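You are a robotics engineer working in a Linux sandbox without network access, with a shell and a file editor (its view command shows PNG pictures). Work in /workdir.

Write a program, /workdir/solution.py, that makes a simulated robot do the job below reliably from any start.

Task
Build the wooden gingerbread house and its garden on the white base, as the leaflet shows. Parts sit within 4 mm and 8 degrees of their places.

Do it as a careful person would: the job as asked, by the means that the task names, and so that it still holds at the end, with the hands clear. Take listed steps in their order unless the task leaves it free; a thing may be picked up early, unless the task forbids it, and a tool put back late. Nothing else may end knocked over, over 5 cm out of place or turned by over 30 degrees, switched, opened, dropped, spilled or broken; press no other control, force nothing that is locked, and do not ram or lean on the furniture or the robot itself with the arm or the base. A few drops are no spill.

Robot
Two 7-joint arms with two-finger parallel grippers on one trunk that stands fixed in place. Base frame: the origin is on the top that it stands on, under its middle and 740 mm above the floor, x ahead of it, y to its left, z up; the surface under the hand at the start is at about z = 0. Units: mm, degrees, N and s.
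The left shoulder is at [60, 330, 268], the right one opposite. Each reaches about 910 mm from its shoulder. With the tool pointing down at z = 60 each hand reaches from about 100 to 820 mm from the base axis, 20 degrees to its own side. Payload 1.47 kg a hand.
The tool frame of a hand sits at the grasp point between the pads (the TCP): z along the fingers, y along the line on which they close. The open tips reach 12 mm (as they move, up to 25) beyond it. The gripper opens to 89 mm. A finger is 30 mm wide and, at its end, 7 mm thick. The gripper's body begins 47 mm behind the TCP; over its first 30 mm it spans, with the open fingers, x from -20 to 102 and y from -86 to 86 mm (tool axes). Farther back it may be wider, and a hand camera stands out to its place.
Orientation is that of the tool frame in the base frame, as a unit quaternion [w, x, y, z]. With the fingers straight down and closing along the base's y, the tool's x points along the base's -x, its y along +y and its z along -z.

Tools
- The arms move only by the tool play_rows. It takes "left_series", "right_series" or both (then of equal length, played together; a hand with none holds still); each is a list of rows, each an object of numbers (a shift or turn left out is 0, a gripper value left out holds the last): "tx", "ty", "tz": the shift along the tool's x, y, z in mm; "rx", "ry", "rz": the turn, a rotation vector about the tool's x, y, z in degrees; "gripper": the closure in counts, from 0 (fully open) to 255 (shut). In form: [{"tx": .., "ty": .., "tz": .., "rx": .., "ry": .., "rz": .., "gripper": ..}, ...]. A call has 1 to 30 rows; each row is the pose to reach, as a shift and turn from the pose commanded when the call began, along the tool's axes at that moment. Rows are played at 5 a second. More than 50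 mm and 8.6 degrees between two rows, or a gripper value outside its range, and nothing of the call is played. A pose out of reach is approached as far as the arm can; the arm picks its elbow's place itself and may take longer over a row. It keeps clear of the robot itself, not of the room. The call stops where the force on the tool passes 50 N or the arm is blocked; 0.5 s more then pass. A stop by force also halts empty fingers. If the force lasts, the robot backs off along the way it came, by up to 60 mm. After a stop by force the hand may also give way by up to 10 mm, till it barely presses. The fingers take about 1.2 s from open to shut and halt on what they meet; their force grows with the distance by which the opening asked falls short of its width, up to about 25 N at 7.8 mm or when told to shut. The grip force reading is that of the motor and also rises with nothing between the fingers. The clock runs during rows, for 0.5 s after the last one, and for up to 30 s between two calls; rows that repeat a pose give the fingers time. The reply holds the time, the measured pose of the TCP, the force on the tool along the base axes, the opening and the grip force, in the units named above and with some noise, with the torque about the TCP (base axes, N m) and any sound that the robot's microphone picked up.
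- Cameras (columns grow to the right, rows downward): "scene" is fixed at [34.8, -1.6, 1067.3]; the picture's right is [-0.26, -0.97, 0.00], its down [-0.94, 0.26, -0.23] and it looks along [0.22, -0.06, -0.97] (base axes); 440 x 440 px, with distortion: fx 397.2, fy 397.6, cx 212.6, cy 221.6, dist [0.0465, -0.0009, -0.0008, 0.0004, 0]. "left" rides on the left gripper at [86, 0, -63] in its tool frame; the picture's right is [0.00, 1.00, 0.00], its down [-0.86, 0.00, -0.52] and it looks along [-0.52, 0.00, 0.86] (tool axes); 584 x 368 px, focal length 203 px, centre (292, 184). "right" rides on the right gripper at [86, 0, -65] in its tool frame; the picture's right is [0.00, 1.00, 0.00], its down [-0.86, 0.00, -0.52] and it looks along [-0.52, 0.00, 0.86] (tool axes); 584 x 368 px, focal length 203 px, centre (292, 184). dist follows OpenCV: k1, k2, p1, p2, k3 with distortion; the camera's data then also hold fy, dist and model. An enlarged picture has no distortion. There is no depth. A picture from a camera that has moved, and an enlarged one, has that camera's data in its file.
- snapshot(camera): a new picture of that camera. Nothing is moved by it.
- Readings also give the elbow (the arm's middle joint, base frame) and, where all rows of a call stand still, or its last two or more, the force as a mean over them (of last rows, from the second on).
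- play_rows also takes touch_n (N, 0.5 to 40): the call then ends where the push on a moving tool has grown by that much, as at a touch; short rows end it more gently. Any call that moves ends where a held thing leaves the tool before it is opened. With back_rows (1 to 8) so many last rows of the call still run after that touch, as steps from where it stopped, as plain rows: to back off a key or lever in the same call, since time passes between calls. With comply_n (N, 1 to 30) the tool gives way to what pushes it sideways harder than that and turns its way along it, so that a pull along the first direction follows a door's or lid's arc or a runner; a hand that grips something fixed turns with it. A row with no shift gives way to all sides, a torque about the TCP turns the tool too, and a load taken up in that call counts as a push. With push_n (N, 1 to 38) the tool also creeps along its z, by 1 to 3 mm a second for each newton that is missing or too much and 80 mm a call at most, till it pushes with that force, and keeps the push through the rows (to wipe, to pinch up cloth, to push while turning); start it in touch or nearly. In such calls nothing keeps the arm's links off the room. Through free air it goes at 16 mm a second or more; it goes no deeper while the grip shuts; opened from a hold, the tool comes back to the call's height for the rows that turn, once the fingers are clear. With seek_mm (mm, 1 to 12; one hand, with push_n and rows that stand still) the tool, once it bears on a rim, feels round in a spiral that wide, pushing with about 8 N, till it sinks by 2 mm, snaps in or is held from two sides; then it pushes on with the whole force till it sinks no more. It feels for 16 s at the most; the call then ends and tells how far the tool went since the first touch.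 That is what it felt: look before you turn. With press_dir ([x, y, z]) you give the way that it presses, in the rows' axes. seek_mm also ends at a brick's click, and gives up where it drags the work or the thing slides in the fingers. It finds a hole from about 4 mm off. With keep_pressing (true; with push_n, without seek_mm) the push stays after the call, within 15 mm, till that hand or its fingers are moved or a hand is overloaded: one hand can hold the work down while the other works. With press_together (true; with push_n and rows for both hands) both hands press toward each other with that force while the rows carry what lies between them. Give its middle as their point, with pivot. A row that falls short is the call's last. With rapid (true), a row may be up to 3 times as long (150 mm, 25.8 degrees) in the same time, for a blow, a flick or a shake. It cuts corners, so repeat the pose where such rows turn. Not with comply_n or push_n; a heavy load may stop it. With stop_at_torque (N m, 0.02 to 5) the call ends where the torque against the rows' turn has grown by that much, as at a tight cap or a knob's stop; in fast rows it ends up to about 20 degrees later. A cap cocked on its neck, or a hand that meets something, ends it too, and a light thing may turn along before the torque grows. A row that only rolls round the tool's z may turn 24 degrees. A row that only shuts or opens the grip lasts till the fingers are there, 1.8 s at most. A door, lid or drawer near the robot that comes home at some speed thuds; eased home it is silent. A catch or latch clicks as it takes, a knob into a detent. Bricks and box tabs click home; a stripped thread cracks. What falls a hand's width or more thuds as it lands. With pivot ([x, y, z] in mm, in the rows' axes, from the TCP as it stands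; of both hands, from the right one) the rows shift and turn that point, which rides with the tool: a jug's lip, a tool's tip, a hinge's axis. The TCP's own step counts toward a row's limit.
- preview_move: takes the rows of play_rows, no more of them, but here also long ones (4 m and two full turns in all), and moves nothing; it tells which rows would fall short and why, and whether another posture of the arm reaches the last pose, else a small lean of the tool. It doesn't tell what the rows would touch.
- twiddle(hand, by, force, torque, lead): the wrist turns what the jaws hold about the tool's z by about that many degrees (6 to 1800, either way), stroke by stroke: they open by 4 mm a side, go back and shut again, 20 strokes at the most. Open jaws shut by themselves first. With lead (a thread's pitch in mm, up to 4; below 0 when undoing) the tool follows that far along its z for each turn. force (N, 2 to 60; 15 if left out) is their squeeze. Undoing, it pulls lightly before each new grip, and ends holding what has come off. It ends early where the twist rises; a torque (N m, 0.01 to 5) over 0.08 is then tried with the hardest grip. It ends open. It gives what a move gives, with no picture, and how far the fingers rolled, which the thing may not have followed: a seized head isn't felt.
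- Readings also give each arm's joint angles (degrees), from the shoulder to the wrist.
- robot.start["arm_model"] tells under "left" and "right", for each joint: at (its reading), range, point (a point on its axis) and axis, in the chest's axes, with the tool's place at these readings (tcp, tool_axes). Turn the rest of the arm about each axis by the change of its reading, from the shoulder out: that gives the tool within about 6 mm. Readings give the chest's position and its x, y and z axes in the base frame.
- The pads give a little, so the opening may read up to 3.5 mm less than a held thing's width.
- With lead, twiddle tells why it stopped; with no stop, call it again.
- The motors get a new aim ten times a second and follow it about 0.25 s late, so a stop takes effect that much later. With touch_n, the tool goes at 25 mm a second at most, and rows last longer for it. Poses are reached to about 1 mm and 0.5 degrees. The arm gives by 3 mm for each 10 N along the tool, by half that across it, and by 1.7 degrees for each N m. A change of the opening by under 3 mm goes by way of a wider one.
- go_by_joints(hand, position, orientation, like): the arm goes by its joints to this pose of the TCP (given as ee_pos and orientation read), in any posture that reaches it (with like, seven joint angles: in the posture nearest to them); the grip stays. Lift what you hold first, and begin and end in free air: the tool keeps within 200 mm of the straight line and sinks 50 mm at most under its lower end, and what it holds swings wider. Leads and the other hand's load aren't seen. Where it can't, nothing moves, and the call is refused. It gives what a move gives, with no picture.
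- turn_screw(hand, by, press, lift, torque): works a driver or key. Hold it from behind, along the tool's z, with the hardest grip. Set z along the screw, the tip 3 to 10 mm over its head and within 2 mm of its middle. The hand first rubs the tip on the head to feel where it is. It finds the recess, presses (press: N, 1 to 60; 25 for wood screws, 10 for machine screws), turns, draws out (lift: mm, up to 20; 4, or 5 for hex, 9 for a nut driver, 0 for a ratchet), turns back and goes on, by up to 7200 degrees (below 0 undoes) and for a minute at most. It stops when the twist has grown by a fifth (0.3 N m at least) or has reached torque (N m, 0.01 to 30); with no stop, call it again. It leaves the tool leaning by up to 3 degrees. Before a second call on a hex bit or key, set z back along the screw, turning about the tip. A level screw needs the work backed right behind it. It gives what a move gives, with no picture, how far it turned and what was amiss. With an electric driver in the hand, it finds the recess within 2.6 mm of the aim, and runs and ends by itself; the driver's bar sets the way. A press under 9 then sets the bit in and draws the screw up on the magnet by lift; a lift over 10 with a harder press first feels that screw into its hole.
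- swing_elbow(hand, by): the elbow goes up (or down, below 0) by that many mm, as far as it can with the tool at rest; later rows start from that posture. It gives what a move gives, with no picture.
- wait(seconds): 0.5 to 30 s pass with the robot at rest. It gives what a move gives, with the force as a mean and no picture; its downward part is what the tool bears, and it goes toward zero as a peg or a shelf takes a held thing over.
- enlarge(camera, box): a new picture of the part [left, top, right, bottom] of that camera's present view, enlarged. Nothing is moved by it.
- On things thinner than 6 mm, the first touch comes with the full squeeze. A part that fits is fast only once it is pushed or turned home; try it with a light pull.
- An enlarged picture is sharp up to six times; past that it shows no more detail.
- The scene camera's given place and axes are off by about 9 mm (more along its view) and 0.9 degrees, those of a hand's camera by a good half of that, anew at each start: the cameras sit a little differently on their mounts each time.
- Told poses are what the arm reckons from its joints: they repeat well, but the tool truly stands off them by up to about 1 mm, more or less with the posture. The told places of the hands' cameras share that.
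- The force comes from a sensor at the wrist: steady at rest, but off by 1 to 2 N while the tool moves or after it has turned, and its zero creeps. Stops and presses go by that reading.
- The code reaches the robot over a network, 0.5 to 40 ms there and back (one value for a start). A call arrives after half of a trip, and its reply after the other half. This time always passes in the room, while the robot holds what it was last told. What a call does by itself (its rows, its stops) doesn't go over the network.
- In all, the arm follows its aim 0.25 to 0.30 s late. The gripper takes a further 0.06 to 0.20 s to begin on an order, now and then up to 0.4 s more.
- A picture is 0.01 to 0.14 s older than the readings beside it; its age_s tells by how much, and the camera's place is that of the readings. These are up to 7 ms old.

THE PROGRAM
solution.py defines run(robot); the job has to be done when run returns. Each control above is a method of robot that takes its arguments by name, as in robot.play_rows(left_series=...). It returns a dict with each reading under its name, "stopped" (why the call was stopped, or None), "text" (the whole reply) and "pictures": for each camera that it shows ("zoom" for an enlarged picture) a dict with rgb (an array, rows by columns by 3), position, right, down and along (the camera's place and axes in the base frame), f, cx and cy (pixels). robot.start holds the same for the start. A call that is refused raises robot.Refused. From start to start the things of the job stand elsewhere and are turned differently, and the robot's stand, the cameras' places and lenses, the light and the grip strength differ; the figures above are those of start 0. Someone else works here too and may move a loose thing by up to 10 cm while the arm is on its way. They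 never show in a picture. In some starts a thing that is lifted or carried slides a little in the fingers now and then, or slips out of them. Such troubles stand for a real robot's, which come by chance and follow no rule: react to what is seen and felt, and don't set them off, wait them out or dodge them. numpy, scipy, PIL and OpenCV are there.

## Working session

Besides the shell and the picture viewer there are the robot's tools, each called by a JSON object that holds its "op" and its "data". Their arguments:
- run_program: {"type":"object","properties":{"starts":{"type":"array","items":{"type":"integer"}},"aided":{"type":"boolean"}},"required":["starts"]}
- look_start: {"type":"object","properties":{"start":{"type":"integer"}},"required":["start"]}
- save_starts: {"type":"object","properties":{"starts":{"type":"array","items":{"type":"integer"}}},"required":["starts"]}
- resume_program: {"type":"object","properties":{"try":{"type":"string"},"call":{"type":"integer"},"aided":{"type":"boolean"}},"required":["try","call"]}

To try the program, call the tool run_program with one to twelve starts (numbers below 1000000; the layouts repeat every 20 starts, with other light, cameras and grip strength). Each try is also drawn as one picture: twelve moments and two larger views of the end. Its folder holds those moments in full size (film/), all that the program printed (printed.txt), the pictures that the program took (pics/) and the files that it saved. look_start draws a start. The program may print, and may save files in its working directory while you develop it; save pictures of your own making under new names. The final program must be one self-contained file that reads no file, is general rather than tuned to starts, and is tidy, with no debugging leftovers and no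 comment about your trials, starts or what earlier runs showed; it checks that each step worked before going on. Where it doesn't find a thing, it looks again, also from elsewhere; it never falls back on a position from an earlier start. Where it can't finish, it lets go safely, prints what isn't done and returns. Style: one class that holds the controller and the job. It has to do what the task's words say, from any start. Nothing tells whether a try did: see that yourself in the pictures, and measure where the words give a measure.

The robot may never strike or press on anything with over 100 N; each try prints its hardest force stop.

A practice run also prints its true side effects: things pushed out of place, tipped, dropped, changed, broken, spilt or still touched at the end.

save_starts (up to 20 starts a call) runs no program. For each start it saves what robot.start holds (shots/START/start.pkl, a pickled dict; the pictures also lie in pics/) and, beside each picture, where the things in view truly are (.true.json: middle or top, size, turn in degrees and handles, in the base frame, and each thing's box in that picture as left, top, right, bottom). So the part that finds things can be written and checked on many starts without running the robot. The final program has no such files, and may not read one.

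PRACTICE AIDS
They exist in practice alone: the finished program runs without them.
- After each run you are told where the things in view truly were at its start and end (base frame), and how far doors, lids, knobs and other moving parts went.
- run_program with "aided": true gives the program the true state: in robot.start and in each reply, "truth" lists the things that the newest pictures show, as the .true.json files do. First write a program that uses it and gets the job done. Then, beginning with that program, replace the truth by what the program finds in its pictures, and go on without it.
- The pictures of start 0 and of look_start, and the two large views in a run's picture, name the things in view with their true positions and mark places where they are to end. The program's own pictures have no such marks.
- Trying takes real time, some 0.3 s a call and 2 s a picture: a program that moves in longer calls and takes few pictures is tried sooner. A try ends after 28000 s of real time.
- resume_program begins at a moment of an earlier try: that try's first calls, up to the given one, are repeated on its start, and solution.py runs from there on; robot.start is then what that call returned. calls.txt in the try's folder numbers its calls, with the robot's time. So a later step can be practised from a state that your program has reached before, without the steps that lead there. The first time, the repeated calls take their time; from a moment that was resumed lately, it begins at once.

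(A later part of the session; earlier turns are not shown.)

```bash
cd /workdir && sed -n 1,420p solution.py
```

```text
"""Builds the wooden gingerbread house and its garden in the order of the leaflet.

Every part has a geometric model that is fitted to the edges in the hand cameras' pictures. A part is found, gripped,
measured again in the fingers, lined up with its place in one and the same picture, eased home by touch and checked.
"""
import functools
import heapq
import itertools
from types import SimpleNamespace

import cv2
import numpy as np
from scipy.optimize import least_squares
from scipy.spatial import ConvexHull, cKDTree
from scipy.spatial.transform import Rotation


# ---------------------------------------------------------------- poses (4 x 4 matrices; mm and degrees)

def shift(x=0.0, y=0.0, z=0.0):
    pose = np.eye(4)
    pose[:3, 3] = x, y, z
    return pose


def spin(rotation_vector):
    pose = np.eye(4)
    pose[:3, :3] = cv2.Rodrigues(np.radians(np.asarray(rotation_vector, float)))[0]
    return pose


def turn(axis, degrees):
    return spin(np.eye(3)["xyz".index(axis)] * degrees)


def inverse(pose):
    back = np.eye(4)
    back[:3, :3] = pose[:3, :3].T
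    back[:3, 3] = -pose[:3, 3] @ pose[:3, :3]
    return back


def carry(pose, points):
    return np.asarray(points, float) @ pose[:3, :3].T + pose[:3, 3]


def rotation_vector(pose):
    return Rotation.from_matrix(pose[:3, :3]).as_rotvec(degrees=True)


def angle_between(a, b):
    return float(np.degrees(np.arccos(np.clip((np.sum(a[:3, :3] * b[:3, :3]) - 1) / 2, -1, 1))))


def length(vectors):
    return np.linalg.norm(vectors, axis=-1)


def unit(vectors):
    vectors = np.asarray(vectors, float)
    return vectors / np.maximum(length(vectors), 1e-9)[..., None]


def nudge(step):
    """The pose for six numbers: a shift and a rotation vector."""
    return shift(*step[:3]) @ spin(step[3:])


def steps(pose):
    return np.r_[pose[:3, 3], rotation_vector(pose)]


def levelled(pose, pivot):
    """The pose turned about a point of its own until the steepest of its axes is upright."""
    axis, point = pose[:3, abs(pose[2, :3]).argmax()], carry(pose, pivot)
    lean = np.cross(axis * np.sign(axis[2]), (0, 0, 1))
    return shift(*point) @ spin(unit(lean) * np.degrees(np.arcsin(length(lean)))) @ shift(*-point) @ pose


def flat(pose):
    """The pose laid flat on the table."""
    return shift(*pose[:2, 3]) @ turn("z", np.degrees(np.arctan2(pose[1, 0], pose[0, 0])))


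# ---------------------------------------------------------------- shapes

WHITE, GINGER, CHOCOLATE, RED, GREEN, YELLOW, WOOD, SHADED_WHITE = range(8)
# For each paint after white balance: its hue, the tolerance of that, and its least and most saturation.
PAINTS = np.array([(0, 400, -1, .24), (21.5, 3.2, .6, 2), (15, 7, .33, .7), (3, 8, .48, 2), (112, 32, .28, 2),
                   (41, 7, .64, 2), (35, 6, .27, .56), (0, 400, -1, .42)], np.float32)
SMOOTH, CONVEX, CONCAVE, ICING = range(4)


def outline_of(half):
    """A symmetric outline from its right half, listed upward."""
    half = [tuple(point) for point in half]
    return half + [(-x, y) for x, y in half[::-1] if abs(x) > 1e-6]


def arc(x, y, radius, start=0.0, end=345.0, count=24):
    angles = np.radians(np.linspace(start, end, count))
    return list(zip(x + radius * np.cos(angles), y + radius * np.sin(angles)))


def rectangle(x, y, width, depth):
    return [(x + a * width / 2, y + b * depth / 2) for a, b in ((-1, -1), (1, -1), (1, 1), (-1, 1))]


def at_height(loop, z):
    return np.c_[np.array(loop, float), np.full(len(loop), z)]


def scatter(loops, normal, spacing, random):
    """Points strewn over a flat face that is bounded by these loops."""
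    axes = np.array([unit(loops[0][1] - loops[0][0]), unit(np.cross(normal, loops[0][1] - loops[0][0]))])
    flat = [((loop - loops[0][0]) @ axes.T).astype(np.float32) for loop in loops]
    low, high = flat[0].min(0), flat[0].max(0)
    points = random.uniform(low, high, (int(np.prod(high - low) / spacing ** 2 + random.random()), 2))
    inside = [sum(cv2.pointPolygonTest(loop, tuple(point), False) > 0 for loop in flat) == 1 for point in points]
    return loops[0][0] + points[np.array(inside, bool)] @ axes


def solid(tubes, paints, spacing):
    """A shape from tubes of rings (the outside, then any holes), with one paint for each band between two rings.

    It consists of points along the edges, of points on the skin, and of signed triangles that tell what it hides.
    """
    faces = [([rings[0][::-1] for rings in tubes], paints[0]), ([rings[-1] for rings in tubes], paints[-1])]
    for rings in tubes:
        for lower, upper, paint in zip(rings, rings[1:], paints):
            faces += [([np.array([lower[i - 1], lower[i], upper[i], upper[i - 1]])], paint) for i in range(len(lower))]
    edges, skin, triangles, met = [], [], [], {}
    random = np.random.default_rng(0)
    for loops, paint in faces:
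        normal = unit(np.cross(loops[0], np.roll(loops[0], -1, 0)).sum(0))
        skin += [(point, normal, paint) for point in scatter(loops, normal, 1.3 * spacing, random)]
        for loop in loops:
            triangles += [((loop[0], a, b), normal) for a, b in zip(loop[1:], loop[2:])]
            for a, b in zip(loop, np.roll(loop, -1, 0)):
                met[tuple(a), tuple(b)] = normal, paint
                if (tuple(b), tuple(a)) not in met:
                    continue
                other, other_paint = met[tuple(b), tuple(a)]
                convex = np.cross(normal, other) @ (b - a) > 1e-6
                sharp = normal @ other < .76 or paint != other_paint
                if convex or sharp:
                    count = int(max(length(b - a) / spacing, min(length(b - a) / 2, 4), 1))
                    edges += [(a + (b - a) * (k + .5) / count, unit(b - a), (normal, other), (paint, other_paint),
                               (CONVEX if convex else CONCAVE) if sharp else SMOOTH) for k in range(count)]
    names = ("edge", "along", "sides", "side_paints", "sort", "skin", "outward", "paint", "triangles", "facing")
    return dict(zip(names, map(np.array, [*zip(*edges), *zip(*skin), *zip(*triangles)])))


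def prism(loop, low, high, paint, holes=(), spacing=3.0):
    loops = [loop] + [hole[::-1] for hole in holes]
    return solid([[at_height(each, low), at_height(each, high)] for each in loops], [paint], spacing)


def lathe(profile, paints):
    return solid([[at_height(arc(0, 0, radius), z) for radius, z in profile]], paints, 2.0)


def icing(line, z, width=1.7):
    """A white line on a face, as its two borders."""
    points = at_height(line, z)
    samples = [(a + (b - a) * (k + .5) / count, unit(b - a) * way) for a, b in zip(points, points[1:])
               for count in [int(max(length(b - a) / 4, 1))] for k in range(count) for way in (1, -1)]
    edge, along = map(np.array, zip(*samples))
    return dict(edge=edge + np.cross(along, (0, 0, width / 2 - .85)), along=along, sides=np.tile([0., 0, 1], (len(edge), 2, 1)),
                side_paints=np.full((len(edge), 2), WHITE), sort=np.full(len(edge), ICING))


def joined(*shapes):
    return {key: np.concatenate([shape[key] for shape in shapes if key in shape]) for key in shapes[0]}


def moved(shape, pose):
    return {key: carry(pose, value) if key in ("edge", "skin", "triangles") else
            value @ pose[:3, :3].T if value.dtype.kind == "f" else value for key, value in shape.items()}


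def cookie(half, paint, lines=()):
    """An upright plate, 8 mm thick along y, with the same icing on both faces."""
    piping = [moved(icing(line, 4.3), turn("y", angle)) for line in lines for angle in (0, 180)]
    return moved(joined(prism(outline_of(half), -4, 4, paint), *piping), turn("x", 90))


def scallops(reach, count, level, depth):
    along = np.linspace(0, count, 4 * count + 1)
    return np.c_[reach * (2 * along / count - 1), level + depth * abs(np.sin(np.pi * along))]


def snow():
    """The top layer of the base."""
    slots = [rectangle(-86, 25, 8.6, 124.7), rectangle(6, 25, 8.6, 124.7), rectangle(-40, -31.5, 34.8, 8.6),
             rectangle(86, 50, 40.8, 8.6), rectangle(78, -58, 40.8, 8.6), arc(-88, -74, 4.3), arc(8, -74, 4.3)]
    return prism(rectangle(0, 0, 250, 200), 10, 22, WHITE, slots, 5)


def make_shapes():
    """The kit and its surroundings. Each origin lies under the middle of the thing; z is up."""
    board = prism(rectangle(0, 0, 260, 280), 0, 10, WOOD, spacing=7)
    return {
        "base": joined(snow(), prism(rectangle(0, 0, 250, 200), 0, 10, RED, spacing=14)),
        "rack": joined(board, prism(rectangle(-52, 0, 144, 228), 10, 22, WOOD, spacing=7),
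                       prism(rectangle(85, 0, 78, 228), 10, 22, WOOD, spacing=7)),
        "tray": joined(board, prism(rectangle(65, -100, 90, 26), 10, 22, WOOD, spacing=4),
                       *[prism(rectangle(x, y, 8, 50), 10, 20, WOOD, spacing=4) for x in (-98, -38) for y in (-70, 70)]),
        "leaflet": moved(prism(rectangle(0, 148, 420, 296), -2, 0, WHITE, spacing=7), turn("x", 63)),
        "side wall": cookie([(62, 0), (62, 87.8), (50.6, 87.8), (48.6, 83.8), (48.6, 46.1), (39.4, 46.1), (39.4, 83.8),
                             (37.4, 87.8)], GINGER,
                            [rectangle(0, 52.8, 32, 30) + [(-16, 37.8)], [(-15, 52.8), (15, 52.8)], [(0, 39), (0, 67)],
                             scallops(34, 4, 80.8, -5)]),
        "gable wall": cookie([(39.4, 0), (41.4, 4), (41.4, 35), (50.6, 35), (50.6, 4), (52.6, 0), (65, 0), (65, 70),
                              (43.05, 88.42), (48.6, 95.1), (49.6, 101.2), (45, 105.05), (39.15, 103.05), (33.55, 96.39),
                              (0, 124.54)], GINGER,
                             [[(-58.4, 67.2), (0, 116.2), (58.4, 67.2)], arc(0, 78.1, 13, 0, 360, 17),
                              [(-12, 78.1), (12, 78.1)], [(0, 66), (0, 90)]]),
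        "door": cookie([(17, 0)] + arc(0, 46, 17, 0, 90, 7), RED,
                       [[(13.7, 15.7)] + arc(0, 46, 13.7, 0, 180, 9) + [(-13.7, 15.7)]]),
        "figure": cookie([(20, 0), (20, 15), (18.5, 15.2), (18.2, 21), (11.3, 37.3), (11.3, 43.5)]
                         + arc(20.8, 49.8, 6.2, -90, 90, 7) + [(9.3, 56)] + arc(0, 68.7, 11.6, -55, 90, 9), GINGER,
                         [[(x, 46), (x, 54)] for x in (-20.1, 20.1)]),
        "tree base": cookie([(20, 0), (20, 12.2), (31.5, 12.2), (12.4, 66), (6.6, 66), (4.6, 62), (4.6, 37.8)], GREEN),
        "tree top": cookie([(4.6, 26.7), (4.6, 4), (6.6, 0), (31.9, 0), (2, 82)], GREEN),
        "roof panel": joined(prism(rectangle(0, 0, 98, 128), 0, 6, CHOCOLATE,
                                   [rectangle(0, y, 13.4, 10.3) for y in (-44, 44)]),
                             lathe([(9.8, 6), (9.1, 19.5), (5.3, 25)], [RED, RED]),
                             *[icing(scallops(58, 7, x * way, 6 * way)[:, ::-1], 6.3) for x in (12, 34.3) for way in (1, -1)]),
        "ridge": joined(moved(prism(outline_of([(0, 15.1), (18, 0), (18, 10.9), (11, 21.6)]), -62, 62, WHITE),
                              turn("x", 90)), prism(rectangle(0, 0, 8.1, 8.1), 21.6, 36, WHITE)),
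        "chimney": joined(prism(rectangle(0, 0, 22, 22), 0, 32, RED, [rectangle(0, 0, 9.3, 9.3)], 2),
                          *[moved(icing([(-10, z), (10, z)], 11.1, .7), turn("z", angle) @ turn("x", 90))
                            for z in (8, 16, 24) for angle in range(0, 360, 90)]),
        "candy post": lathe([(2.9, 0), (4, 1.3), (4, 15), (4, 19), (4, 23), (4, 27), (4, 31), (4, 35), (4, 39.6),
                             (7.1, 39.6), (10.9, 44.5), (10.9, 52.5), (8.2, 57.6), (5.5, 60)],
                            [SHADED_WHITE] * 2 + [RED, SHADED_WHITE] * 3 + [YELLOW] * 5),
    }


def thinned(points, cell):
    return points[np.unique(np.round(points / cell), axis=0, return_index=True)[1]]


SHAPES = make_shapes()
CLOUDS = {kind: thinned(np.vstack([shape["edge"], shape["skin"]]), 4) for kind, shape in SHAPES.items()}
HULLS = {kind: thinned(corners[ConvexHull(corners).vertices], 3) for kind, shape in SHAPES.items()
         for corners in [shape["triangles"].reshape(-1, 3)]}
MIDDLES = {kind: (hull.min(0) + hull.max(0)) / 2 for kind, hull in HULLS.items()}
FURNITURE = ("base", "rack", "tray", "leaflet")
PLATES = ("side wall", "gable wall", "door", "figure", "tree base", "tree top")

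# The leaflet's steps in order: each part and its pose on the base.
HOUSE = shift(-40, 25, 0)
STEPS = ([("side wall", HOUSE @ shift(x, 0, 10) @ turn("z", 90)) for x in (46, -46)]
         + [("gable wall", HOUSE @ shift(0, y, 22)) for y in (44, -44)]
         + [("door", shift(-40, -31.5, 10))]
         + [("roof panel", HOUSE @ turn("z", angle) @ shift(z=146.54) @ turn("y", 40) @ shift(50)) for angle in (180, 0)]
         + [("ridge", HOUSE @ shift(z=139.3)), ("chimney", HOUSE @ shift(z=160.9)), ("tree base", shift(86, 50, 10)),
            ("tree top", shift(86, 50, 22) @ turn("z", 90))]
         + [("candy post", shift(x, -74, 10)) for x in (-88, 8)] + [("figure", shift(78, -58, 10))])
RACK = ([(kind, shift(-52, 68 * row - 102, 10)) for row, kind in enumerate(["side wall"] * 2 + ["gable wall"] * 2)]
        + [(kind, shift(85, 68 * row - 102, 10)) for row, kind in enumerate(PLATES[2:])])


def below(shape, height):
    """A shape without its edge and skin points above this height."""
    low = {"edge": ("edge", "along", "sides", "side_paints", "sort"), "skin": ("skin", "outward", "paint")}
    return dict(shape, **{key: shape[key][shape[points][:, 2] < height] for points, keys in low.items() for key in keys})


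# What a thing is first recognised by.
LOOKS = dict(SHAPES, base=snow(), leaflet=below(SHAPES["leaflet"], 30),
             rack=joined(SHAPES["rack"], *[moved(SHAPES[kind], pose) for kind, pose in RACK]))


def middle_of(thing):
    return carry(thing.pose, MIDDLES[thing.kind])


def overlap(thing, other):
    """The share of one placed thing that lies within the box round another."""
    local = carry(inverse(other.pose) @ thing.pose, CLOUDS[thing.kind])
    return np.mean((abs(local - MIDDLES[other.kind]) < np.ptp(HULLS[other.kind], axis=0) / 2 + 1).all(1))


def unsunk(thing, points):
    """A thing's pose, raised by the few mm by which it seems to lie within the table or these points."""
    planes = ConvexHull(HULLS[thing.kind]).equations

    def sunk(pose):
        inside = (carry(inverse(pose), points) @ planes[:, :3].T + planes[:, 3] < 0).all(1)
        return inside.sum() // 3 + (carry(pose, HULLS[thing.kind])[:, 2] < -.5).any()

    return min((shift(z=rise) @ thing.pose for rise in np.arange(0, 3.6, .5)), key=sunk)


def resting(kind, tilt):
    """The pose of a thing that rests on the table at the origin, tipped over by this angle."""
    pose = turn("x", tilt) @ shift(z=-MIDDLES[kind][2])
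    return shift(z=-carry(pose, HULLS[kind])[:, 2].min()) @ pose


RESTS = {kind: [resting(kind, tilt) for tilt in {"chimney": (0, 90), "candy post": (0, 81)}.get(kind, [90 * (kind in PLATES)])]
         for kind in SHAPES}
SYMMETRIES = {kind: [turn("z", angle) for angle in range(0, 360, 360 if kind in FURNITURE else 180)] for kind in SHAPES}
SYMMETRIES["candy post"] = [turn("z", angle) for angle in range(0, 360, 30)]
SYMMETRIES["chimney"] = [turn("z", angle) @ flip for flip in (np.eye(4), shift(z=32) @ turn("x", 180))
                         for angle in range(0, 360, 90)]


def nearest_twin(kind, pose, like):
    """Of the poses in which a thing looks the same, the one that is turned most like another."""
    if kind == "candy post":
        relative = inverse(pose) @ like
        return pose @ turn("z", np.degrees(np.arctan2(relative[1, 0] - relative[0, 1], relative[0, 0] + relative[1, 1])))
    return min((pose @ twin for twin in SYMMETRIES[kind]), key=lambda each: angle_between(each, like))


def misfit(kind, pose, goal):
    """How far a thing is from a goal, in mm and in degrees."""
    pose = nearest_twin(kind, pose, goal)
    return np.array([length(carry(pose, MIDDLES[kind]) - carry(goal, MIDDLES[kind])), angle_between(pose, goal)])


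# ---------------------------------------------------------------- vision

TABLE = (0, 740)  # how far ahead things are looked for
LOOKOUTS = np.array([(x, y, 0) for x in (430, 200, 660) for y in (-250, 0, 250, -470, 470)])  # a grid over the table
SWELL = .15  # by how many mm an outline may seem wider than it is
SURE = .55  # the least score of a fit in close views that is believed


def camera_pose(picture):
    pose = shift(*picture["position"])
    pose[:3, :3] = Rotation.from_matrix(np.array([picture["right"], picture["down"], picture["along"]]).T).as_matrix()
    return pose


def project(view, points):
    """Pixel coordinates and depths of points in a view."""
    local = carry(inverse(view.pose), points)
    return view.centre + view.focal * local[..., :2] / np.maximum(local[..., 2:], 1), local[..., 2]


def pixels_at(image, places):
    if not places.size:
        return np.zeros(places.shape[:-1] + (3,), np.float32)
    places = places.astype(np.float32)
    sampled = cv2.remap(image, places.reshape(len(places), -1, 2), None, cv2.INTER_LINEAR, borderMode=cv2.BORDER_REPLICATE)
    return sampled.reshape(places.shape[:-1] + (3,))


def likeness(colours, paints):
    """How well (0 to 1) colours agree with paints."""
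    if not colours.size:
        return np.zeros(colours.shape[:-1])
    hsv = cv2.cvtColor(np.ascontiguousarray(colours, np.float32).reshape(1, -1, 3), cv2.COLOR_RGB2HSV)
    hue, saturation, value = np.moveaxis(hsv.reshape(colours.shape), -1, 0)
    middle, tolerance, least, most = np.moveaxis(PAINTS[paints], -1, 0)
    least = least - (middle < 30) * np.clip((value - 190) / 200, 0, .22)  # glare pales the reds
    most = most + (paints == CHOCOLATE) * np.clip((65 - value) / 250, 0, .2)  # shade deepens the chocolate
    off = abs((hue - middle + 180) % 360 - 180) - tolerance
    return (np.clip(1 - off / 5, 0, 1) * np.clip(1 - np.maximum(least - saturation, saturation - most) / .12, 0, 1)
            * np.clip(value / np.where(least < 0, 45, 10) - .6, 0, 1))


def hidden_by(shapes, eye, points):
    """Which points these shapes hide from an eye."""
    triangles, facing = (np.concatenate([shape[key] for shape in shapes]) for key in ("triangles", "facing"))
    spans, rays = triangles - eye, points - eye - .8 * unit(points - eye) + 1e-3
    middle, centres = unit(unit(rays).sum(0)), spans.mean(1)
    girth = length(spans - centres[:, None]).max(1) / length(centres)
    apart = np.arccos(np.clip(unit(centres) @ middle, -1, 1)) - np.arccos(np.clip((unit(rays) @ middle).min(initial=1), -1, 1))
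    spans = spans[(np.sum(centres * facing, 1) < -1e-3) & ((girth >= 1) | (apart < np.arcsin(np.minimum(girth, 1))))]
    volume = np.linalg.det(spans)
    spans, volume = spans[abs(volume) > 1e-2], volume[abs(volume) > 1e-2]
    shares = rays.astype(np.float32) @ np.linalg.inv(spans).T.astype(np.float32)
    crossed = (shares[0] >= 0) & (shares[1] >= 0) & (shares[2] >= 0) & (shares[0] + shares[1] + shares[2] > 1)
    return crossed @ -np.sign(volume).astype(np.float32) > .5


def in_sight(view, points, shapes):
    """Which points lie in the picture and aren't hidden by the robot or by these shapes."""
    places, depth = project(view, points)
    seen = (depth > 25) & (places > 3).all(1) & (places < view.size - 4).all(1)
    if not seen.any():
        return seen
    eye = view.pose[:3, 3]
    ahead = unit(points[seen] - eye) @ (view.balls[:, :3] - eye).T
    behind_arm = ((ahead > 0) & (ahead < length(points[seen] - eye)[:, None])
                  & (length(view.balls[:, :3] - eye) ** 2 - ahead ** 2 < view.balls[:, 3] ** 2)).any(1)
    seen[seen] = ~behind_arm & ~hidden_by([view.robot, *shapes], eye, points[seen])
    return seen


def edges_toward(shape, toward):
    """The edge points that show from these directions, and which of their two faces look that way."""
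    front = np.einsum("nsk,nk->ns", shape["sides"], np.broadcast_to(toward, shape["edge"].shape)) > 0
    steep = np.sum(shape["sides"][:, 0] * unit(toward), -1) > .25
    shown = np.choose(shape["sort"], [front[:, 0] != front[:, 1], front.any(1), front.all(1), steep])
    return np.flatnonzero(shown), front


def edges_in(view, shape, others, about):
    """The visible edge points of a placed shape: pixels, outward normals, and their motion for a nudge about a pose."""
    facing, front = edges_toward(shape, view.pose[:3, 3] - shape["edge"])
    index = facing[in_sight(view, shape["edge"][facing], [shape, *others])]
    points, front, side = shape["edge"][index], front[index], np.where(front[index, 0], 0, 1)
    places, depth = project(view, points)
    tangent = project(view, points + shape["along"][index] * (.1 - .2 * side)[:, None])[0] - places
    normal = unit(tangent[:, ::-1] * [-1, 1])
    scale = view.focal / depth
    lever = np.c_[normal, -np.sum(normal * (places - view.centre), 1) / view.focal] * scale[:, None]
    lever = lever @ view.pose[:3, :3].T @ about[:3, :3]
    piped, rim = shape["sort"][index] == ICING, ~front.all(1)
    return SimpleNamespace(
        places=places + normal * (piped * np.maximum(.85 * scale, 1.1))[:, None], normal=normal, scale=scale, piped=piped,
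        motion=np.c_[lever, np.radians(np.cross(carry(inverse(about), points), lever)), scale * (rim | piped)], rim=rim,
        weight=np.minimum(length(tangent) / (.06 * scale), 1), inner=shape["side_paints"][index, side],
```

```bash
cd /workdir && sed -n 420,830p solution.py
```

```text
        weight=np.minimum(length(tangent) / (.06 * scale), 1), inner=shape["side_paints"][index, side],
        outer=shape["side_paints"][index, 1 - side], shown=len(index) / len(facing))


def edge_candidates(view, edges, reach, count=6):
    """For each edge point, the offsets along its normal of the likeliest edges in the picture, and their quality."""
    offsets = np.arange(-reach - 3, reach + 4)
    line = edges.places[:, None] + edges.normal[:, None] * offsets[:, None]
    beside = edges.normal[:, None, ::-1] * [-1, 1]
    one, other = pixels_at(view.image, line + beside), pixels_at(view.image, line - beside)
    colours = (one + other) / 2 * view.balance
    change = colours[:, 2:] - colours[:, :-2]
    steepness = length(change)
    before, here, after = steepness[:, 1:-3], steepness[:, 2:-2], steepness[:, 3:-1]
    contrast = (here - .7 * length(one - other)[:, 3:-3]) / (length(colours[:, 3:-3]) + 40)
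    inside, outside = likeness(colours[:, 1:-5], edges.inner[:, None]), likeness(colours[:, 5:-1], edges.outer[:, None])
    agreement = np.where(edges.rim[:, None], (.25 + .75 * inside) * (1 - .25 * outside), .15 + .55 * inside * outside)
    agreement = np.where(edges.piped[:, None], np.clip(-change[:, 2:-2, 2] / 18, 0, 1), agreement)
    quality = agreement * contrast ** 2 / (contrast ** 2 + .04 ** 2) * ((here > before) & (here >= after) & (contrast > .012))
    exact = offsets[3:-3] + (after - before) / np.maximum(2 * (2 * here - before - after), 1e-6)
    best = np.argsort(-quality * (1 - .2 * abs(offsets[3:-3]) / reach), 1)[:, :count]
    return np.take_along_axis(np.clip(exact, -999, 999), best, 1), np.take_along_axis(quality, best, 1)


def fit_shape(shape, pose, views, others, spread, about, starts=24):
    """Fits a shape to the views' edges. The pose is known within `spread` (six numbers, in the frame `about`).

    A seventh unknown lets the whole outline swell a little, so that a thin part's distance isn't judged by its thickness.
    Returns the pose, how much of the outline shows, the share of it and of the skin that the pictures confirm, and the
    doubt that remains.
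    """
    spread, total = np.r_[spread, SWELL], np.zeros(7)
    result = SimpleNamespace(pose=pose, score=0.0, latest=0.0, outline=0.0, skin=0.0, shown=0.0, points=0,
                             doubt=np.diag(spread[:6] ** 2))
    random = np.random.default_rng(0)
    for share, tries in ((1, starts), (.35, starts // 3), (.08, 0)):
        placed, rows = moved(shape, result.pose), []
        for view in views:
            edges = edges_in(view, placed, others, about)
            result.shown = max(result.shown, edges.shown * (not tries))
            if len(edges.places) > 3:
                reach = int(np.clip(2 * share * np.percentile(length(edges.motion * spread), 90), 4, 80))
                rows.append((edges.motion, edges.scale, edges.weight, edges.rim | edges.piped,
                             *edge_candidates(view, edges, reach)))
        if not rows:
            return result
        motion, scale, weight, bold, offsets, quality = (np.concatenate(part).astype(np.float32) for part in zip(*rows))
        sharpest = np.hypot(.55, .13 * scale)
        trust = weight / (3 * sharpest) ** 2
        products = (motion[:, :, None] * motion[:, None]).reshape(-1, 49)
        leverage = trust * (products @ np.linalg.inv((trust @ products).reshape(7, 7) + np.diag(spread ** -2.0)).ravel())
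        vote = weight * np.sqrt(np.minimum(leverage / (leverage.mean() + 1e-12), 16)) + 1e-9
        guesses = np.vstack([np.zeros(7), random.normal(size=(tries, 7)) * spread * share * .8])
        for blur in (.4, .28, .2, .14, .1, .06, .03, 0, 0, 0):
            width = np.hypot(sharpest, blur * share * length(motion * spread)).astype(np.float32)
            miss = (offsets - (guesses.astype(np.float32) @ motion.T)[..., None]) / width[:, None]
            match = quality * np.exp(-.5 * np.minimum(miss ** 2, 60))
            target, match = offsets[np.arange(len(offsets)), match.argmax(2)], match.max(2)
            normal = ((match * trust) @ products).reshape(-1, 7, 7) + np.diag(spread ** -2.0)
            pull = (match * trust * target) @ motion - total / spread ** 2
            guesses = np.linalg.solve(normal, pull[..., None])[..., 0]
        best = np.argmax(np.sqrt(match) @ vote / vote.sum() - .004 * np.sum(((guesses + total) / spread) ** 2, 1))
        total[:6] += guesses[best, :6]
        result.pose = nudge(steps(about @ nudge(guesses[best, :6]) @ inverse(about) @ result.pose))
        about = about @ nudge(guesses[best, :6])
    miss = (offsets - (motion @ guesses[best])[:, None]) / np.hypot(.55, .35 * scale)[:, None]
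    confirmed = np.minimum(2 * quality * np.exp(-.5 * np.minimum(miss ** 2, 60)), 1).max(1)
    vote, newest = vote * (.25 + bold), slice(-len(rows[-1][0]), None)
    result.outline = float(np.average(confirmed, weights=vote))
    result.latest = float(np.average(confirmed[newest], weights=vote[newest]))
    result.skin = skin_agreement(moved(shape, result.pose), views, others)
    result.score = result.outline * (.4 + .6 * min(result.skin / .8, 1))
    result.points, result.doubt = len(weight), np.linalg.inv(normal[best])[:6, :6]
    return result


def score_of(fit):
    return fit.score


def as_finding(fit, kind):
    """Makes a fit a finding of a thing that wasn't known to be there. It counts for less if little of the thing shows."""
    fit.kind, fit.score = kind, fit.score * min(fit.shown / .55, 1) ** .7
    return fit


def skin_agreement(shape, views, others):
    """How well the visible skin of a placed shape has its paint's colour."""
    values = [np.ones(1) / 2]
    for view in views:
        index = np.flatnonzero(np.sum(unit(view.pose[:3, 3] - shape["skin"]) * shape["outward"], 1) > .2)
        index = index[::len(index) // 300 + 1]
        index = index[in_sight(view, shape["skin"][index], [shape, *others])]
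        colours = pixels_at(view.image, project(view, shape["skin"][index])[0]) * view.balance
        values.append(likeness(colours, shape["paint"][index]))
    return float(np.concatenate(values).mean())


def white_balance(image):
    pale = image[(image.min(2) > .72 * image.max(2)) & (image.min(2) > 90) & (image.max(2) < 250)]
    return np.median(pale[:, 1:2] / pale, 0) if len(pale) else np.ones(3, np.float32)


def some(items, count):
    return items[np.unique(np.linspace(0, len(items) - 1, count).astype(int))] if len(items) else items


def marks_of(shape, cell):
    """What tells a shape from above: points of each paint, and pairs of points astride its borders, side by side."""
    up, radius = np.array([.013, .007, 1]), length(shape["edge"][:, :2]).max()
    top = shape["outward"][:, 2] > -.1
    top[top] = ~hidden_by([shape], up * 9000, shape["skin"][top] + shape["outward"][top])
    patches = {paint: some(shape["skin"][top & (shape["paint"] == paint)], 16) for paint in np.unique(shape["paint"][top])
               if radius > 40 or np.mean(shape["paint"][top] == paint) > .4}
    index, front = edges_toward(shape, up)
    index = index[~front[index].all(1) & (abs(shape["along"][index, 2]) < .92)]
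    index = index[~hidden_by([shape], up * 9000, shape["edge"][index])]
    outward = unit(np.cross(shape["along"][index], up)) * np.where(front[index, :1], cell, -cell) * 1.2
    group = np.round(np.arctan2(outward[:, 1], outward[:, 0]) * 2 / np.pi) % 4
    groups = [some(np.flatnonzero(group == each), 8 + int(radius / 10)) for each in np.unique(group)]
    return patches, [[shape["edge"][index[each]] + way * outward[each] for way in (-1, 1)] for each in groups]


def search(view, shape, taken, yaws, least_y):
    """The likeliest places of a shape on the table, as (score, pose), apart from the hulls that are taken."""
    eye, radius = view.pose[:3, 3], length(shape["edge"][:, :2]).max()
    cell = np.clip(radius / 34, 2.4, 6)
    lens = np.c_[np.eye(3, 2) * view.focal, np.r_[view.centre + 1.5, 1]] @ view.pose[:3, :3].T
    image, free = np.pad(view.image * view.balance, [(1, 1), (1, 1), (0, 0)], "edge"), np.pad(free_of(view, taken), 1)

    def look_up(picture, rays, offsets):
        x, y, depth = rays.T[:, None] + (lens @ turned @ offsets.T).astype(np.float32)[..., None]
        return picture[np.clip(y / depth, 0, view.size[1] + 1).astype(int), np.clip(x / depth, 0, view.size[0] + 1).astype(int)]

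    def painted(rays, paint_map, points):
        return np.minimum(look_up(paint_map, rays, points).mean(0) * (2 if radius > 170 else 1), 1)

    def bordered(rays, inner, outer):
        inside = look_up(image, rays, inner)
        change = (inside - look_up(image, rays, outer)) / (inside.sum(2, keepdims=True) + 70)
        return np.sqrt(.05 + length((change / (length(change)[..., None] + .05)).mean(0)))

    patches, borders = marks_of(shape, cell)
    tests = sorted([(painted, cv2.dilate(likeness(image, paint), None) * free, points) for paint, points in patches.items()],
                   key=lambda test: test[1].mean()) + [(bordered, *pairs) for pairs in borders]
    spots = np.mgrid[TABLE[0]:TABLE[1]:cell, eye[1] - eye[2]:eye[1] + eye[2]:cell, 4:5].reshape(3, -1).T
    spots = spots[spots[:, 1] > min(least_y, eye[1])]
    all_rays, best, best_yaw = ((spots - eye) @ lens.T).astype(np.float32), np.zeros(len(spots)), np.zeros(len(spots))
    for yaw in np.arange(*yaws, np.degrees(2 * cell / radius)):
        turned = turn("z", yaw)[:3, :3]
        alive = np.flatnonzero(painted(all_rays, tests[0][1], some(tests[0][2], 3)) > .4)
        score = np.ones(len(alive))
        for test, *details in tests:
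            score = score * test(all_rays[alive], *details)
            kept = score >= max(.6 * score.max(initial=0), .01)
            alive, score = alive[kept], score[kept]
        best_yaw[alive[score > best[alive]]] = yaw
        best[alive] = np.maximum(best[alive], score)
    found = []
    while len(found) < 6 and best.max() > .02:
        first = best.argmax()
        found.append((best[first], shift(*spots[first]) @ turn("z", best_yaw[first])))
        best[length(spots - spots[first]) < max(radius / 3, 14)] = 0
    return found


def palest_boards(view, taken, cell=4):
    """The likeliest pose of the tray for each of some yaws. Its wood is a little yellower than the table's."""
    grid = np.moveaxis(np.mgrid[-520:520:cell, -340:340:cell, 10:11][..., 0], 0, -1)
    hue, saturation, _ = cv2.split(cv2.cvtColor(view.image * view.balance, cv2.COLOR_RGB2HSV))
    wooden = (abs(hue - 35) < 13) & (saturation > .3) & (free_of(view, taken) > 0)
    yellower = np.clip((hue - np.percentile(hue[wooden], 40) - 3.5) / 2, -1, 1) * wooden
    for yaw in range(-110, -69, 5):
        frame = shift(340, view.pose[1, 3] - 100) @ turn("z", yaw)
        sampled = cv2.remap(yellower, project(view, carry(frame, grid))[0].astype(np.float32), None, cv2.INTER_LINEAR)
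        within, with_margin = (cv2.blur(sampled, ((280 + margin) // cell, (260 + margin) // cell)) for margin in (0, 40))
        yield frame @ shift(*grid[40:-40, 40:-40].reshape(-1, 3)[(within - .85 * with_margin)[40:-40, 40:-40].argmax(), :2])


def free_of(view, hulls):
    """A mask of the picture that is 0 within these sets of points."""
    free = np.ones(view.size[::-1], np.float32)
    for places, depth in (project(view, hull) for hull in hulls):
        if (depth > 25).any():
            cv2.fillConvexPoly(free, cv2.convexHull((places[depth > 25] + .5).astype(np.int32)), 0)
    return free


def clues_in(view, paints, taken, size):
    """For a part of this size in pixels: maps of where each paint stands out, and the edges beside any of them.

    An edge is a complex number with twice the edge's angle, so that its two directions are alike.
    """
    image = view.image * view.balance
    alike = np.dstack([likeness(image, paint) for paint in paints])
    common = cv2.blur(alike, (int(4 * size) + 1,) * 2).reshape(alike.shape)
    slopes = (cv2.Sobel(image, -1, 0, 1) - 1j * cv2.Sobel(image, -1, 1, 0)) / (length(image)[..., None] + 40)
    edges = np.sum(slopes ** 2, 2)
    edges *= cv2.dilate(alike.max(2), None, iterations=2) / (cv2.dilate(abs(edges), None, iterations=2) + .03)
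    return (alike - .3 - .6 * common) * free_of(view, taken)[..., None], edges


def tumble(kind, views, taken, middle, reach, count=12):
    """The likeliest poses of a part that may lie anyhow within reach of a point, apart from the hulls that are taken.

    Random poses are bred to cover much of the part's paint and little else, and to run along the pictures' edges.
    """
    shape, random = moved(SHAPES[kind], shift(*-MIDDLES[kind])), np.random.default_rng(0)
    radius = length(shape["edge"]).max()
    skin, outward, paints = (some(shape[key], 100) for key in ("skin", "outward", "paint"))
    edge, along, sides, sort = (some(shape[key], 200) for key in ("edge", "along", "sides", "sort"))
    paints, layers = np.unique(paints, return_inverse=True)
    clues = [clues_in(view, paints, taken, radius * view.focal / project(view, middle)[1]) for view in views]

    def rate(poses, view, gain, edges):
        lens = np.float32(np.c_[np.eye(3, 2) * view.focal, np.r_[view.centre + 1.5, 1]] @ inverse(view.pose)[:3] @ poses)
        eyes = np.einsum("nij,ni->nj", poses[:, :3, :3], view.pose[:3, 3] - poses[:, :3, 3])

        def pixels(points):
            x, y, depth = lens.transpose(1, 0, 2) @ np.float32(np.c_[points, np.ones(len(points))].T)
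            return (x + 1j * y) * (1 / depth)

        def at(picture, places):
            return picture[np.clip(places.imag, 0, view.size[1] + 1).astype(int),
                           np.clip(places.real, 0, view.size[0] + 1).astype(int)]

        def facing(points, normals):
            return np.float32(eyes) @ np.float32(normals.T) - np.sum(points * normals, 1, np.float32)

        places, front = pixels(edge), facing(edge, sides[:, 0]) > 0
        tangents = pixels(edge + along) - places + 1e-6
        shown = np.where(sort == ICING, front, (front != (facing(edge, sides[:, 1]) > 0)) & (sort != CONCAVE))
        support = (at(edges, places) * tangents.conj() ** 2).real / abs(tangents) - .25 * abs(tangents)
        covered = at(gain, pixels(skin))[:, np.arange(len(skin)), layers] * np.maximum(facing(skin, outward), 0)
        return covered.mean(1) / length(eyes) + 1.5 * np.mean(support * shown, 1) * lens[:, 2, 3] / view.focal

    poses = np.tile(np.eye(4), (12000, 1, 1))
    poses[:, :3, :3] = Rotation.from_quat(random.normal(size=(len(poses), 4))).as_matrix()
    poses[:, :3, 3] = middle + random.uniform(-1, 1, (len(poses), 3)) * reach
    for rounds, stride, kept in ((1, .3, 3000), (12, .2, 1000), (30, .12, 400), (60, .06, 150), (60, .03, 150)):
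        maps, scores = [], np.full(len(poses), -np.inf)
        for view, (gain, edges) in zip(views, clues):
            blur = max(.3 * stride * radius * view.focal / project(view, middle)[1], 1)
            edges = (cv2.GaussianBlur(edges.real, (0, 0), blur) + 1j * cv2.GaussianBlur(edges.imag, (0, 0), blur)) * 1.3 * blur
            edges = np.complex64(edges / np.maximum(abs(edges), 1))
            maps.append((view, np.pad(gain, [(1, 1), (1, 1), (0, 0)]), np.pad(edges, 1)))
        for _ in range(rounds):
            change, trial = random.normal(size=(len(poses), 6)) * stride * random.random((len(poses), 6)), poses.copy()
            trial[:, :3, :3] = poses[:, :3, :3] @ Rotation.from_rotvec(2 * change[:, 3:]).as_matrix()
            trial[:, :3, 3] = np.clip(poses[:, :3, 3] + radius * change[:, :3], middle - reach, middle + reach)
            trial[:, 2, 3] = np.maximum(trial[:, 2, 3], -4 - (trial[:, 2, :3] @ edge.T).min(1))
            rating = sum(rate(trial, *each) for each in maps)
            poses[rating > scores], scores = trial[rating > scores], np.maximum(rating, scores)
        poses = poses[np.argsort(-scores)[:kept]]
    found = []
    for pose in poses @ shift(*-MIDDLES[kind]):
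        if len(found) < count and all((misfit(kind, pose, each) > (radius / 6, 12)).any() for each in found):
            found.append(pose)
    return found


# ---------------------------------------------------------------- the robot's geometry

HANDS = ("left", "right")
OTHER = {"left": "right", "right": "left"}
MIRROR = {"left": np.array([1., -1, 1]), "right": np.ones(3)}  # the left arm mirrors the right one
SHOULDER = np.array([60., -330, 268])
UPPER_ARM, FOREARM, WRIST = np.array([52.5, 0, 293]), np.array([77.5, 0, -342.5]), np.array([76., 0, -247])
DOWN = turn("x", 180)  # fingers down, camera ahead
# Balls that cover an arm: the joint that they follow, their middle from there, their radius.
BALLS = np.array([(0, 0, 0, -240, 66), (0, 0, 0, -160, 55), (0, 0, 0, -80, 55), (0, 0, 0, 0, 58), (1, 0, 75, 0, 58),
                  (1, 0, 75, 90, 56), (1, 0, 25, 150, 55), (2, 10, -10, 220, 55), (3, 0, 0, 0, 56), (3, 0, -70, 0, 56),
                  (3, 50, -65, -50, 55), (3, 77, -20, -105, 52), (3, 77, 0, -170, 50), (4, 0, -10, 115, 46),
                  (4, 0, -45, 60, 45), (4, 0, -50, 0, 50), (5, 10, 0, 0, 50), (5, 76, 0, 10, 50), (5, 76, 0, -55, 44),
                  (6, 0, 0, -120, 58), (6, 0, 40, -65, 45), (6, 0, -40, -65, 45), (6, 88, 0, -82, 30),
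                  (6, 0, 30, -8, 32), (6, 0, -30, -8, 32)], float)
RADII, ON_TOOL = BALLS[:, 4], BALLS[:, 0] == 6
MAST = np.array([(10 - z / 5, 0, z, 24) for z in range(130, 800, 30)])
MAST_FOOT = joined(prism(arc(0, 0, 52), 0, 80, WHITE, spacing=6), prism(rectangle(-20, 0, 196, 54), 80, 118, WHITE, spacing=4))
TRUNK = np.vstack([MAST, BALLS[:4, 1:] + (*SHOULDER * MIRROR["left"], 0)])  # as the right arm meets it
SWEEP = np.array([(60, 330, 290), (60, 330, 400)])  # the other shoulder turns within 125 mm of these points
PAD_HALF_WIDTH = 16.0


def turns(axis, angles):
    """Rotation matrices about y or z for an array of angles in radians."""
    a, b = (2, 0) if axis == "y" else (0, 1)
    matrices = np.tile(np.eye(3), (len(angles), 1, 1))
    matrices[:, a, a] = matrices[:, b, b] = np.cos(angles)
    matrices[:, b, a] = np.sin(angles)
    matrices[:, a, b] = -matrices[:, b, a]
    return matrices


def arm_at(hand, postures):
    """The tool's poses and the middles of the arm's balls for rows of joint angles."""
    angles = np.radians((np.atleast_2d(postures) - [0, 0, 0, 180, 0, 0, 0]) * [1, 1, 1, 1, -1, 1, -1])
    axes, origin, balls = np.eye(3), np.tile(SHOULDER, (len(angles), 1)), []
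    for joint, axis in enumerate("zyzyzyz"):
        axes = axes @ turns(axis, angles[:, joint]) @ (DOWN[:3, :3] if joint == 6 else np.eye(3))
        balls.append(origin[:, None] + BALLS[BALLS[:, 0] == joint, 1:4] @ axes.transpose(0, 2, 1))
        origin = origin + axes @ {2: UPPER_ARM, 3: FOREARM, 5: WRIST}.get(joint, np.zeros(3))
    poses = np.tile(np.eye(4), (len(angles), 1, 1))
    poses[:, :3, :3], poses[:, :3, 3] = axes * np.outer(MIRROR[hand], MIRROR[hand]), origin * MIRROR[hand]
    return poses, np.concatenate(balls, 1) * MIRROR[hand]


def postures_for(hand, pose, step=2.0):
    """Rows of joint angles that put the tool at this pose, for a sweep of the last joint."""
    def pitch(vectors):
        return np.arctan2(vectors[..., 0], vectors[..., 2])

    last = np.radians(np.arange(-174, 175, step))
    axes = pose[:3, :3] * np.outer(MIRROR[hand], MIRROR[hand]) @ DOWN[:3, :3] @ turns("z", last)
    wrist = pose[:3, 3] * MIRROR[hand] - SHOULDER - axes @ WRIST
    bend = (length(wrist) ** 2 - UPPER_ARM @ UPPER_ARM - FOREARM @ FOREARM) / (2 * length(UPPER_ARM) * length(FOREARM))
    elbow = pitch(UPPER_ARM) - pitch(FOREARM) + np.arccos(np.clip(bend, -1, 1))
    in_forearm, in_hand = turns("y", -elbow) @ UPPER_ARM + FOREARM, np.einsum("nij,ni->nj", axes, wrist)
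    reached = (abs(bend) < 1) & (abs(in_hand[:, 1]) < abs(in_forearm[:, 0]))
    twist = np.arcsin(np.clip(in_hand[:, 1] / in_forearm[:, 0], -1, 1))
    found = []
    for roll in (twist, np.pi - twist):
        nod = pitch(np.einsum("nij,nj->ni", turns("z", roll), in_forearm)) - pitch(in_hand)
        upper = axes @ turns("y", -nod) @ turns("z", roll) @ turns("y", -elbow)
        for way in (1, -1):
            found.append(np.c_[np.arctan2(way * upper[:, 1, 2], way * upper[:, 0, 2]),
                               way * np.arccos(np.clip(upper[:, 2, 2], -1, 1)),
                               np.arctan2(way * upper[:, 2, 1], -way * upper[:, 2, 0]), elbow, roll, nod, last][reached])
    return (np.degrees(np.vstack(found)) + 180) % 360 - 180 + [0, 0, 0, 180, 0, 0, 0]


def handiest(x, y):
    """Both hands, first the one that is more at ease over this place."""
    return sorted(HANDS, key=lambda hand: abs(length((SHOULDER * MIRROR[hand])[:2] - (x, y)) - 370))


def gap_between(balls, radii, others, other_radii):
    """The least gap between each row of balls and other balls."""
    squares = np.sum(balls ** 2, -1)[..., None] + np.sum(others ** 2, -1)[..., None, :] - 2 * balls @ np.swapaxes(others, -1, -2)
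    return ((np.sqrt(abs(squares)) - other_radii).min(-1) - radii).min(-1)


def tip_reach(opening):
    """How far the finger tips stand beyond the TCP; they swing on 55 mm links."""
    return float(np.sqrt(55 ** 2 - (opening / 2 - 8.9) ** 2) - 29.4)


@functools.lru_cache
def gripper_boxes(opening):
    """Boxes (middle, half size) that cover the hand, in the tool's frame: the pads first, the camera last."""
    half, tip = opening / 2, tip_reach(opening)
    finger = [(-PAD_HALF_WIDTH, PAD_HALF_WIDTH, half, half + 7, tip - 39, tip),
              (-8.5, 8.5, half + 7, half + 13.5, tip - 40, tip - 9), (-14, 14, half + 1, half + 17, tip - 52, tip - 39),
              (-14, 14, min(half + 4, 26), half + 20, -47, tip - 52), (-10, 10, half + 15, half + 30, -60, tip - 47),
              (-9, 9, half + 30, 54 + .75 * half, -85, tip - 56)]
    limits = [(x0, x1, *sorted((way * y0, way * y1)), z0, z1) for x0, x1, y0, y1, z0, z1 in finger for way in (1, -1)]
    limits += [(-26, 26, -53, 53, -80, -45), (-38, 38, -53, 53, -210, -80), (-57, -30, -18, 18, -122, -75),
               (30, 90, -9, 9, -130, -85), (70, 110, -21, 21, -102, -52)]
    limits = np.array(limits, float).reshape(-1, 3, 2)
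    return limits.mean(2), (limits[..., 1] - limits[..., 0]) / 2


CORNERS = np.array(list(itertools.product((-1, 1), repeat=3)), float)
CUBE = prism(rectangle(0, 0, 2, 2), -1, 1, WHITE, spacing=.5)


def gripper_cloud(opening):
    middles, halves = gripper_boxes(opening)
    return (middles[:, None] + halves[:, None] * np.vstack([CORNERS, CUBE["edge"]])).reshape(-1, 3)


def crowds_column(hand, pose):
    """Whether the fingers or the camera come so near the arm's own column that the robot would stop."""
    points = carry(pose, [(0, 40, 5), (0, -40, 5), (0, 0, 18), (100, 0, -72)]) - SHOULDER * MIRROR[hand]
    return (length(np.c_[points[:, :2], np.maximum(points[:, 2], 0)]) < (92, 92, 104, 84)).any()


def gripper_gap(pose, opening, points, table=True):
    """The least gap between the hand at this pose and these points or the table. All but the pads get a margin."""
    middles, halves = gripper_boxes(opening)
    halves = halves + 2 * (np.arange(len(halves)) > 1)[:, None]
    gap = (carry(pose, middles)[:, 2] - halves @ abs(pose[2, :3])).min() if table else 10
    x, y, z = local = pose[:3, :3].T @ (points - pose[:3, 3]).T
    local = local[:, (z < 36) & (abs(y) < np.minimum(opening / 2 + 50 - z, 100)) & (x > z / 2 - 50) & ((x < 40) | (z < -40))]
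    outside = [abs(along - middle[:, None]) - half[:, None] for along, middle, half in zip(local, middles.T, halves.T)]
    return float(functools.reduce(np.maximum, outside).min(initial=min(gap, 10)))


# ---------------------------------------------------------------- ways to hold and seat the parts

def pinch(x, z, width, depth, y=0, heading=0, slope=0, tilts=()):
    """A point of a part to take between the pads: the width there, how far the tips may pass it, how the closing line
    is turned away from y, and the tilts of the tool at which this hold will do for seating the part."""
    return SimpleNamespace(pose=shift(x, y, z) @ turn("y", slope) @ turn("z", heading), width=width, depth=depth, tilts=tilts)


def edgewise(x, z, width, slope=0):
    """A pinch across a plate's edges, for when it lies flat."""
    return pinch(x, z, width, 4.5, heading=90, slope=slope)


LEANS = range(-30, 31, 15)
PINCHES = {
    "side wall": [pinch(0, 74, 8, 12, tilts=LEANS), pinch(50, 22, 8, 12), pinch(52, 68, 8, 12), pinch(0, 12, 8, 12),
                  edgewise(0, 65, 78.8), edgewise(55.3, 65, 13.4)],
    "gable wall": [pinch(0, 106, 8, 12, tilts=LEANS), pinch(52, 60, 8, 12), pinch(36, 84, 8, 12), pinch(20, 12, 8, 12),
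                   edgewise(0, 16, 82.8), edgewise(57.8, 16, 14.4), edgewise(49.9, 106.2, 12.4, slope=40)],
    "door": [pinch(0, 37, 34, 5.5, heading=90, tilts=(-30, -20, 10, 15, 20, 30, 40)), pinch(0, 50, 8, 12), pinch(0, 6, 8, 12),
             edgewise(0, 2, 34), edgewise(0, 31.5, 63, slope=90)],
    "figure": [pinch(0, 67, 8, 12, tilts=LEANS), pinch(0, 10, 8, 12), edgewise(0, 7, 40), edgewise(0, 68.5, 24),
               edgewise(0, 49.8, 54), edgewise(0, 40.1, 80.3, slope=90)],
```

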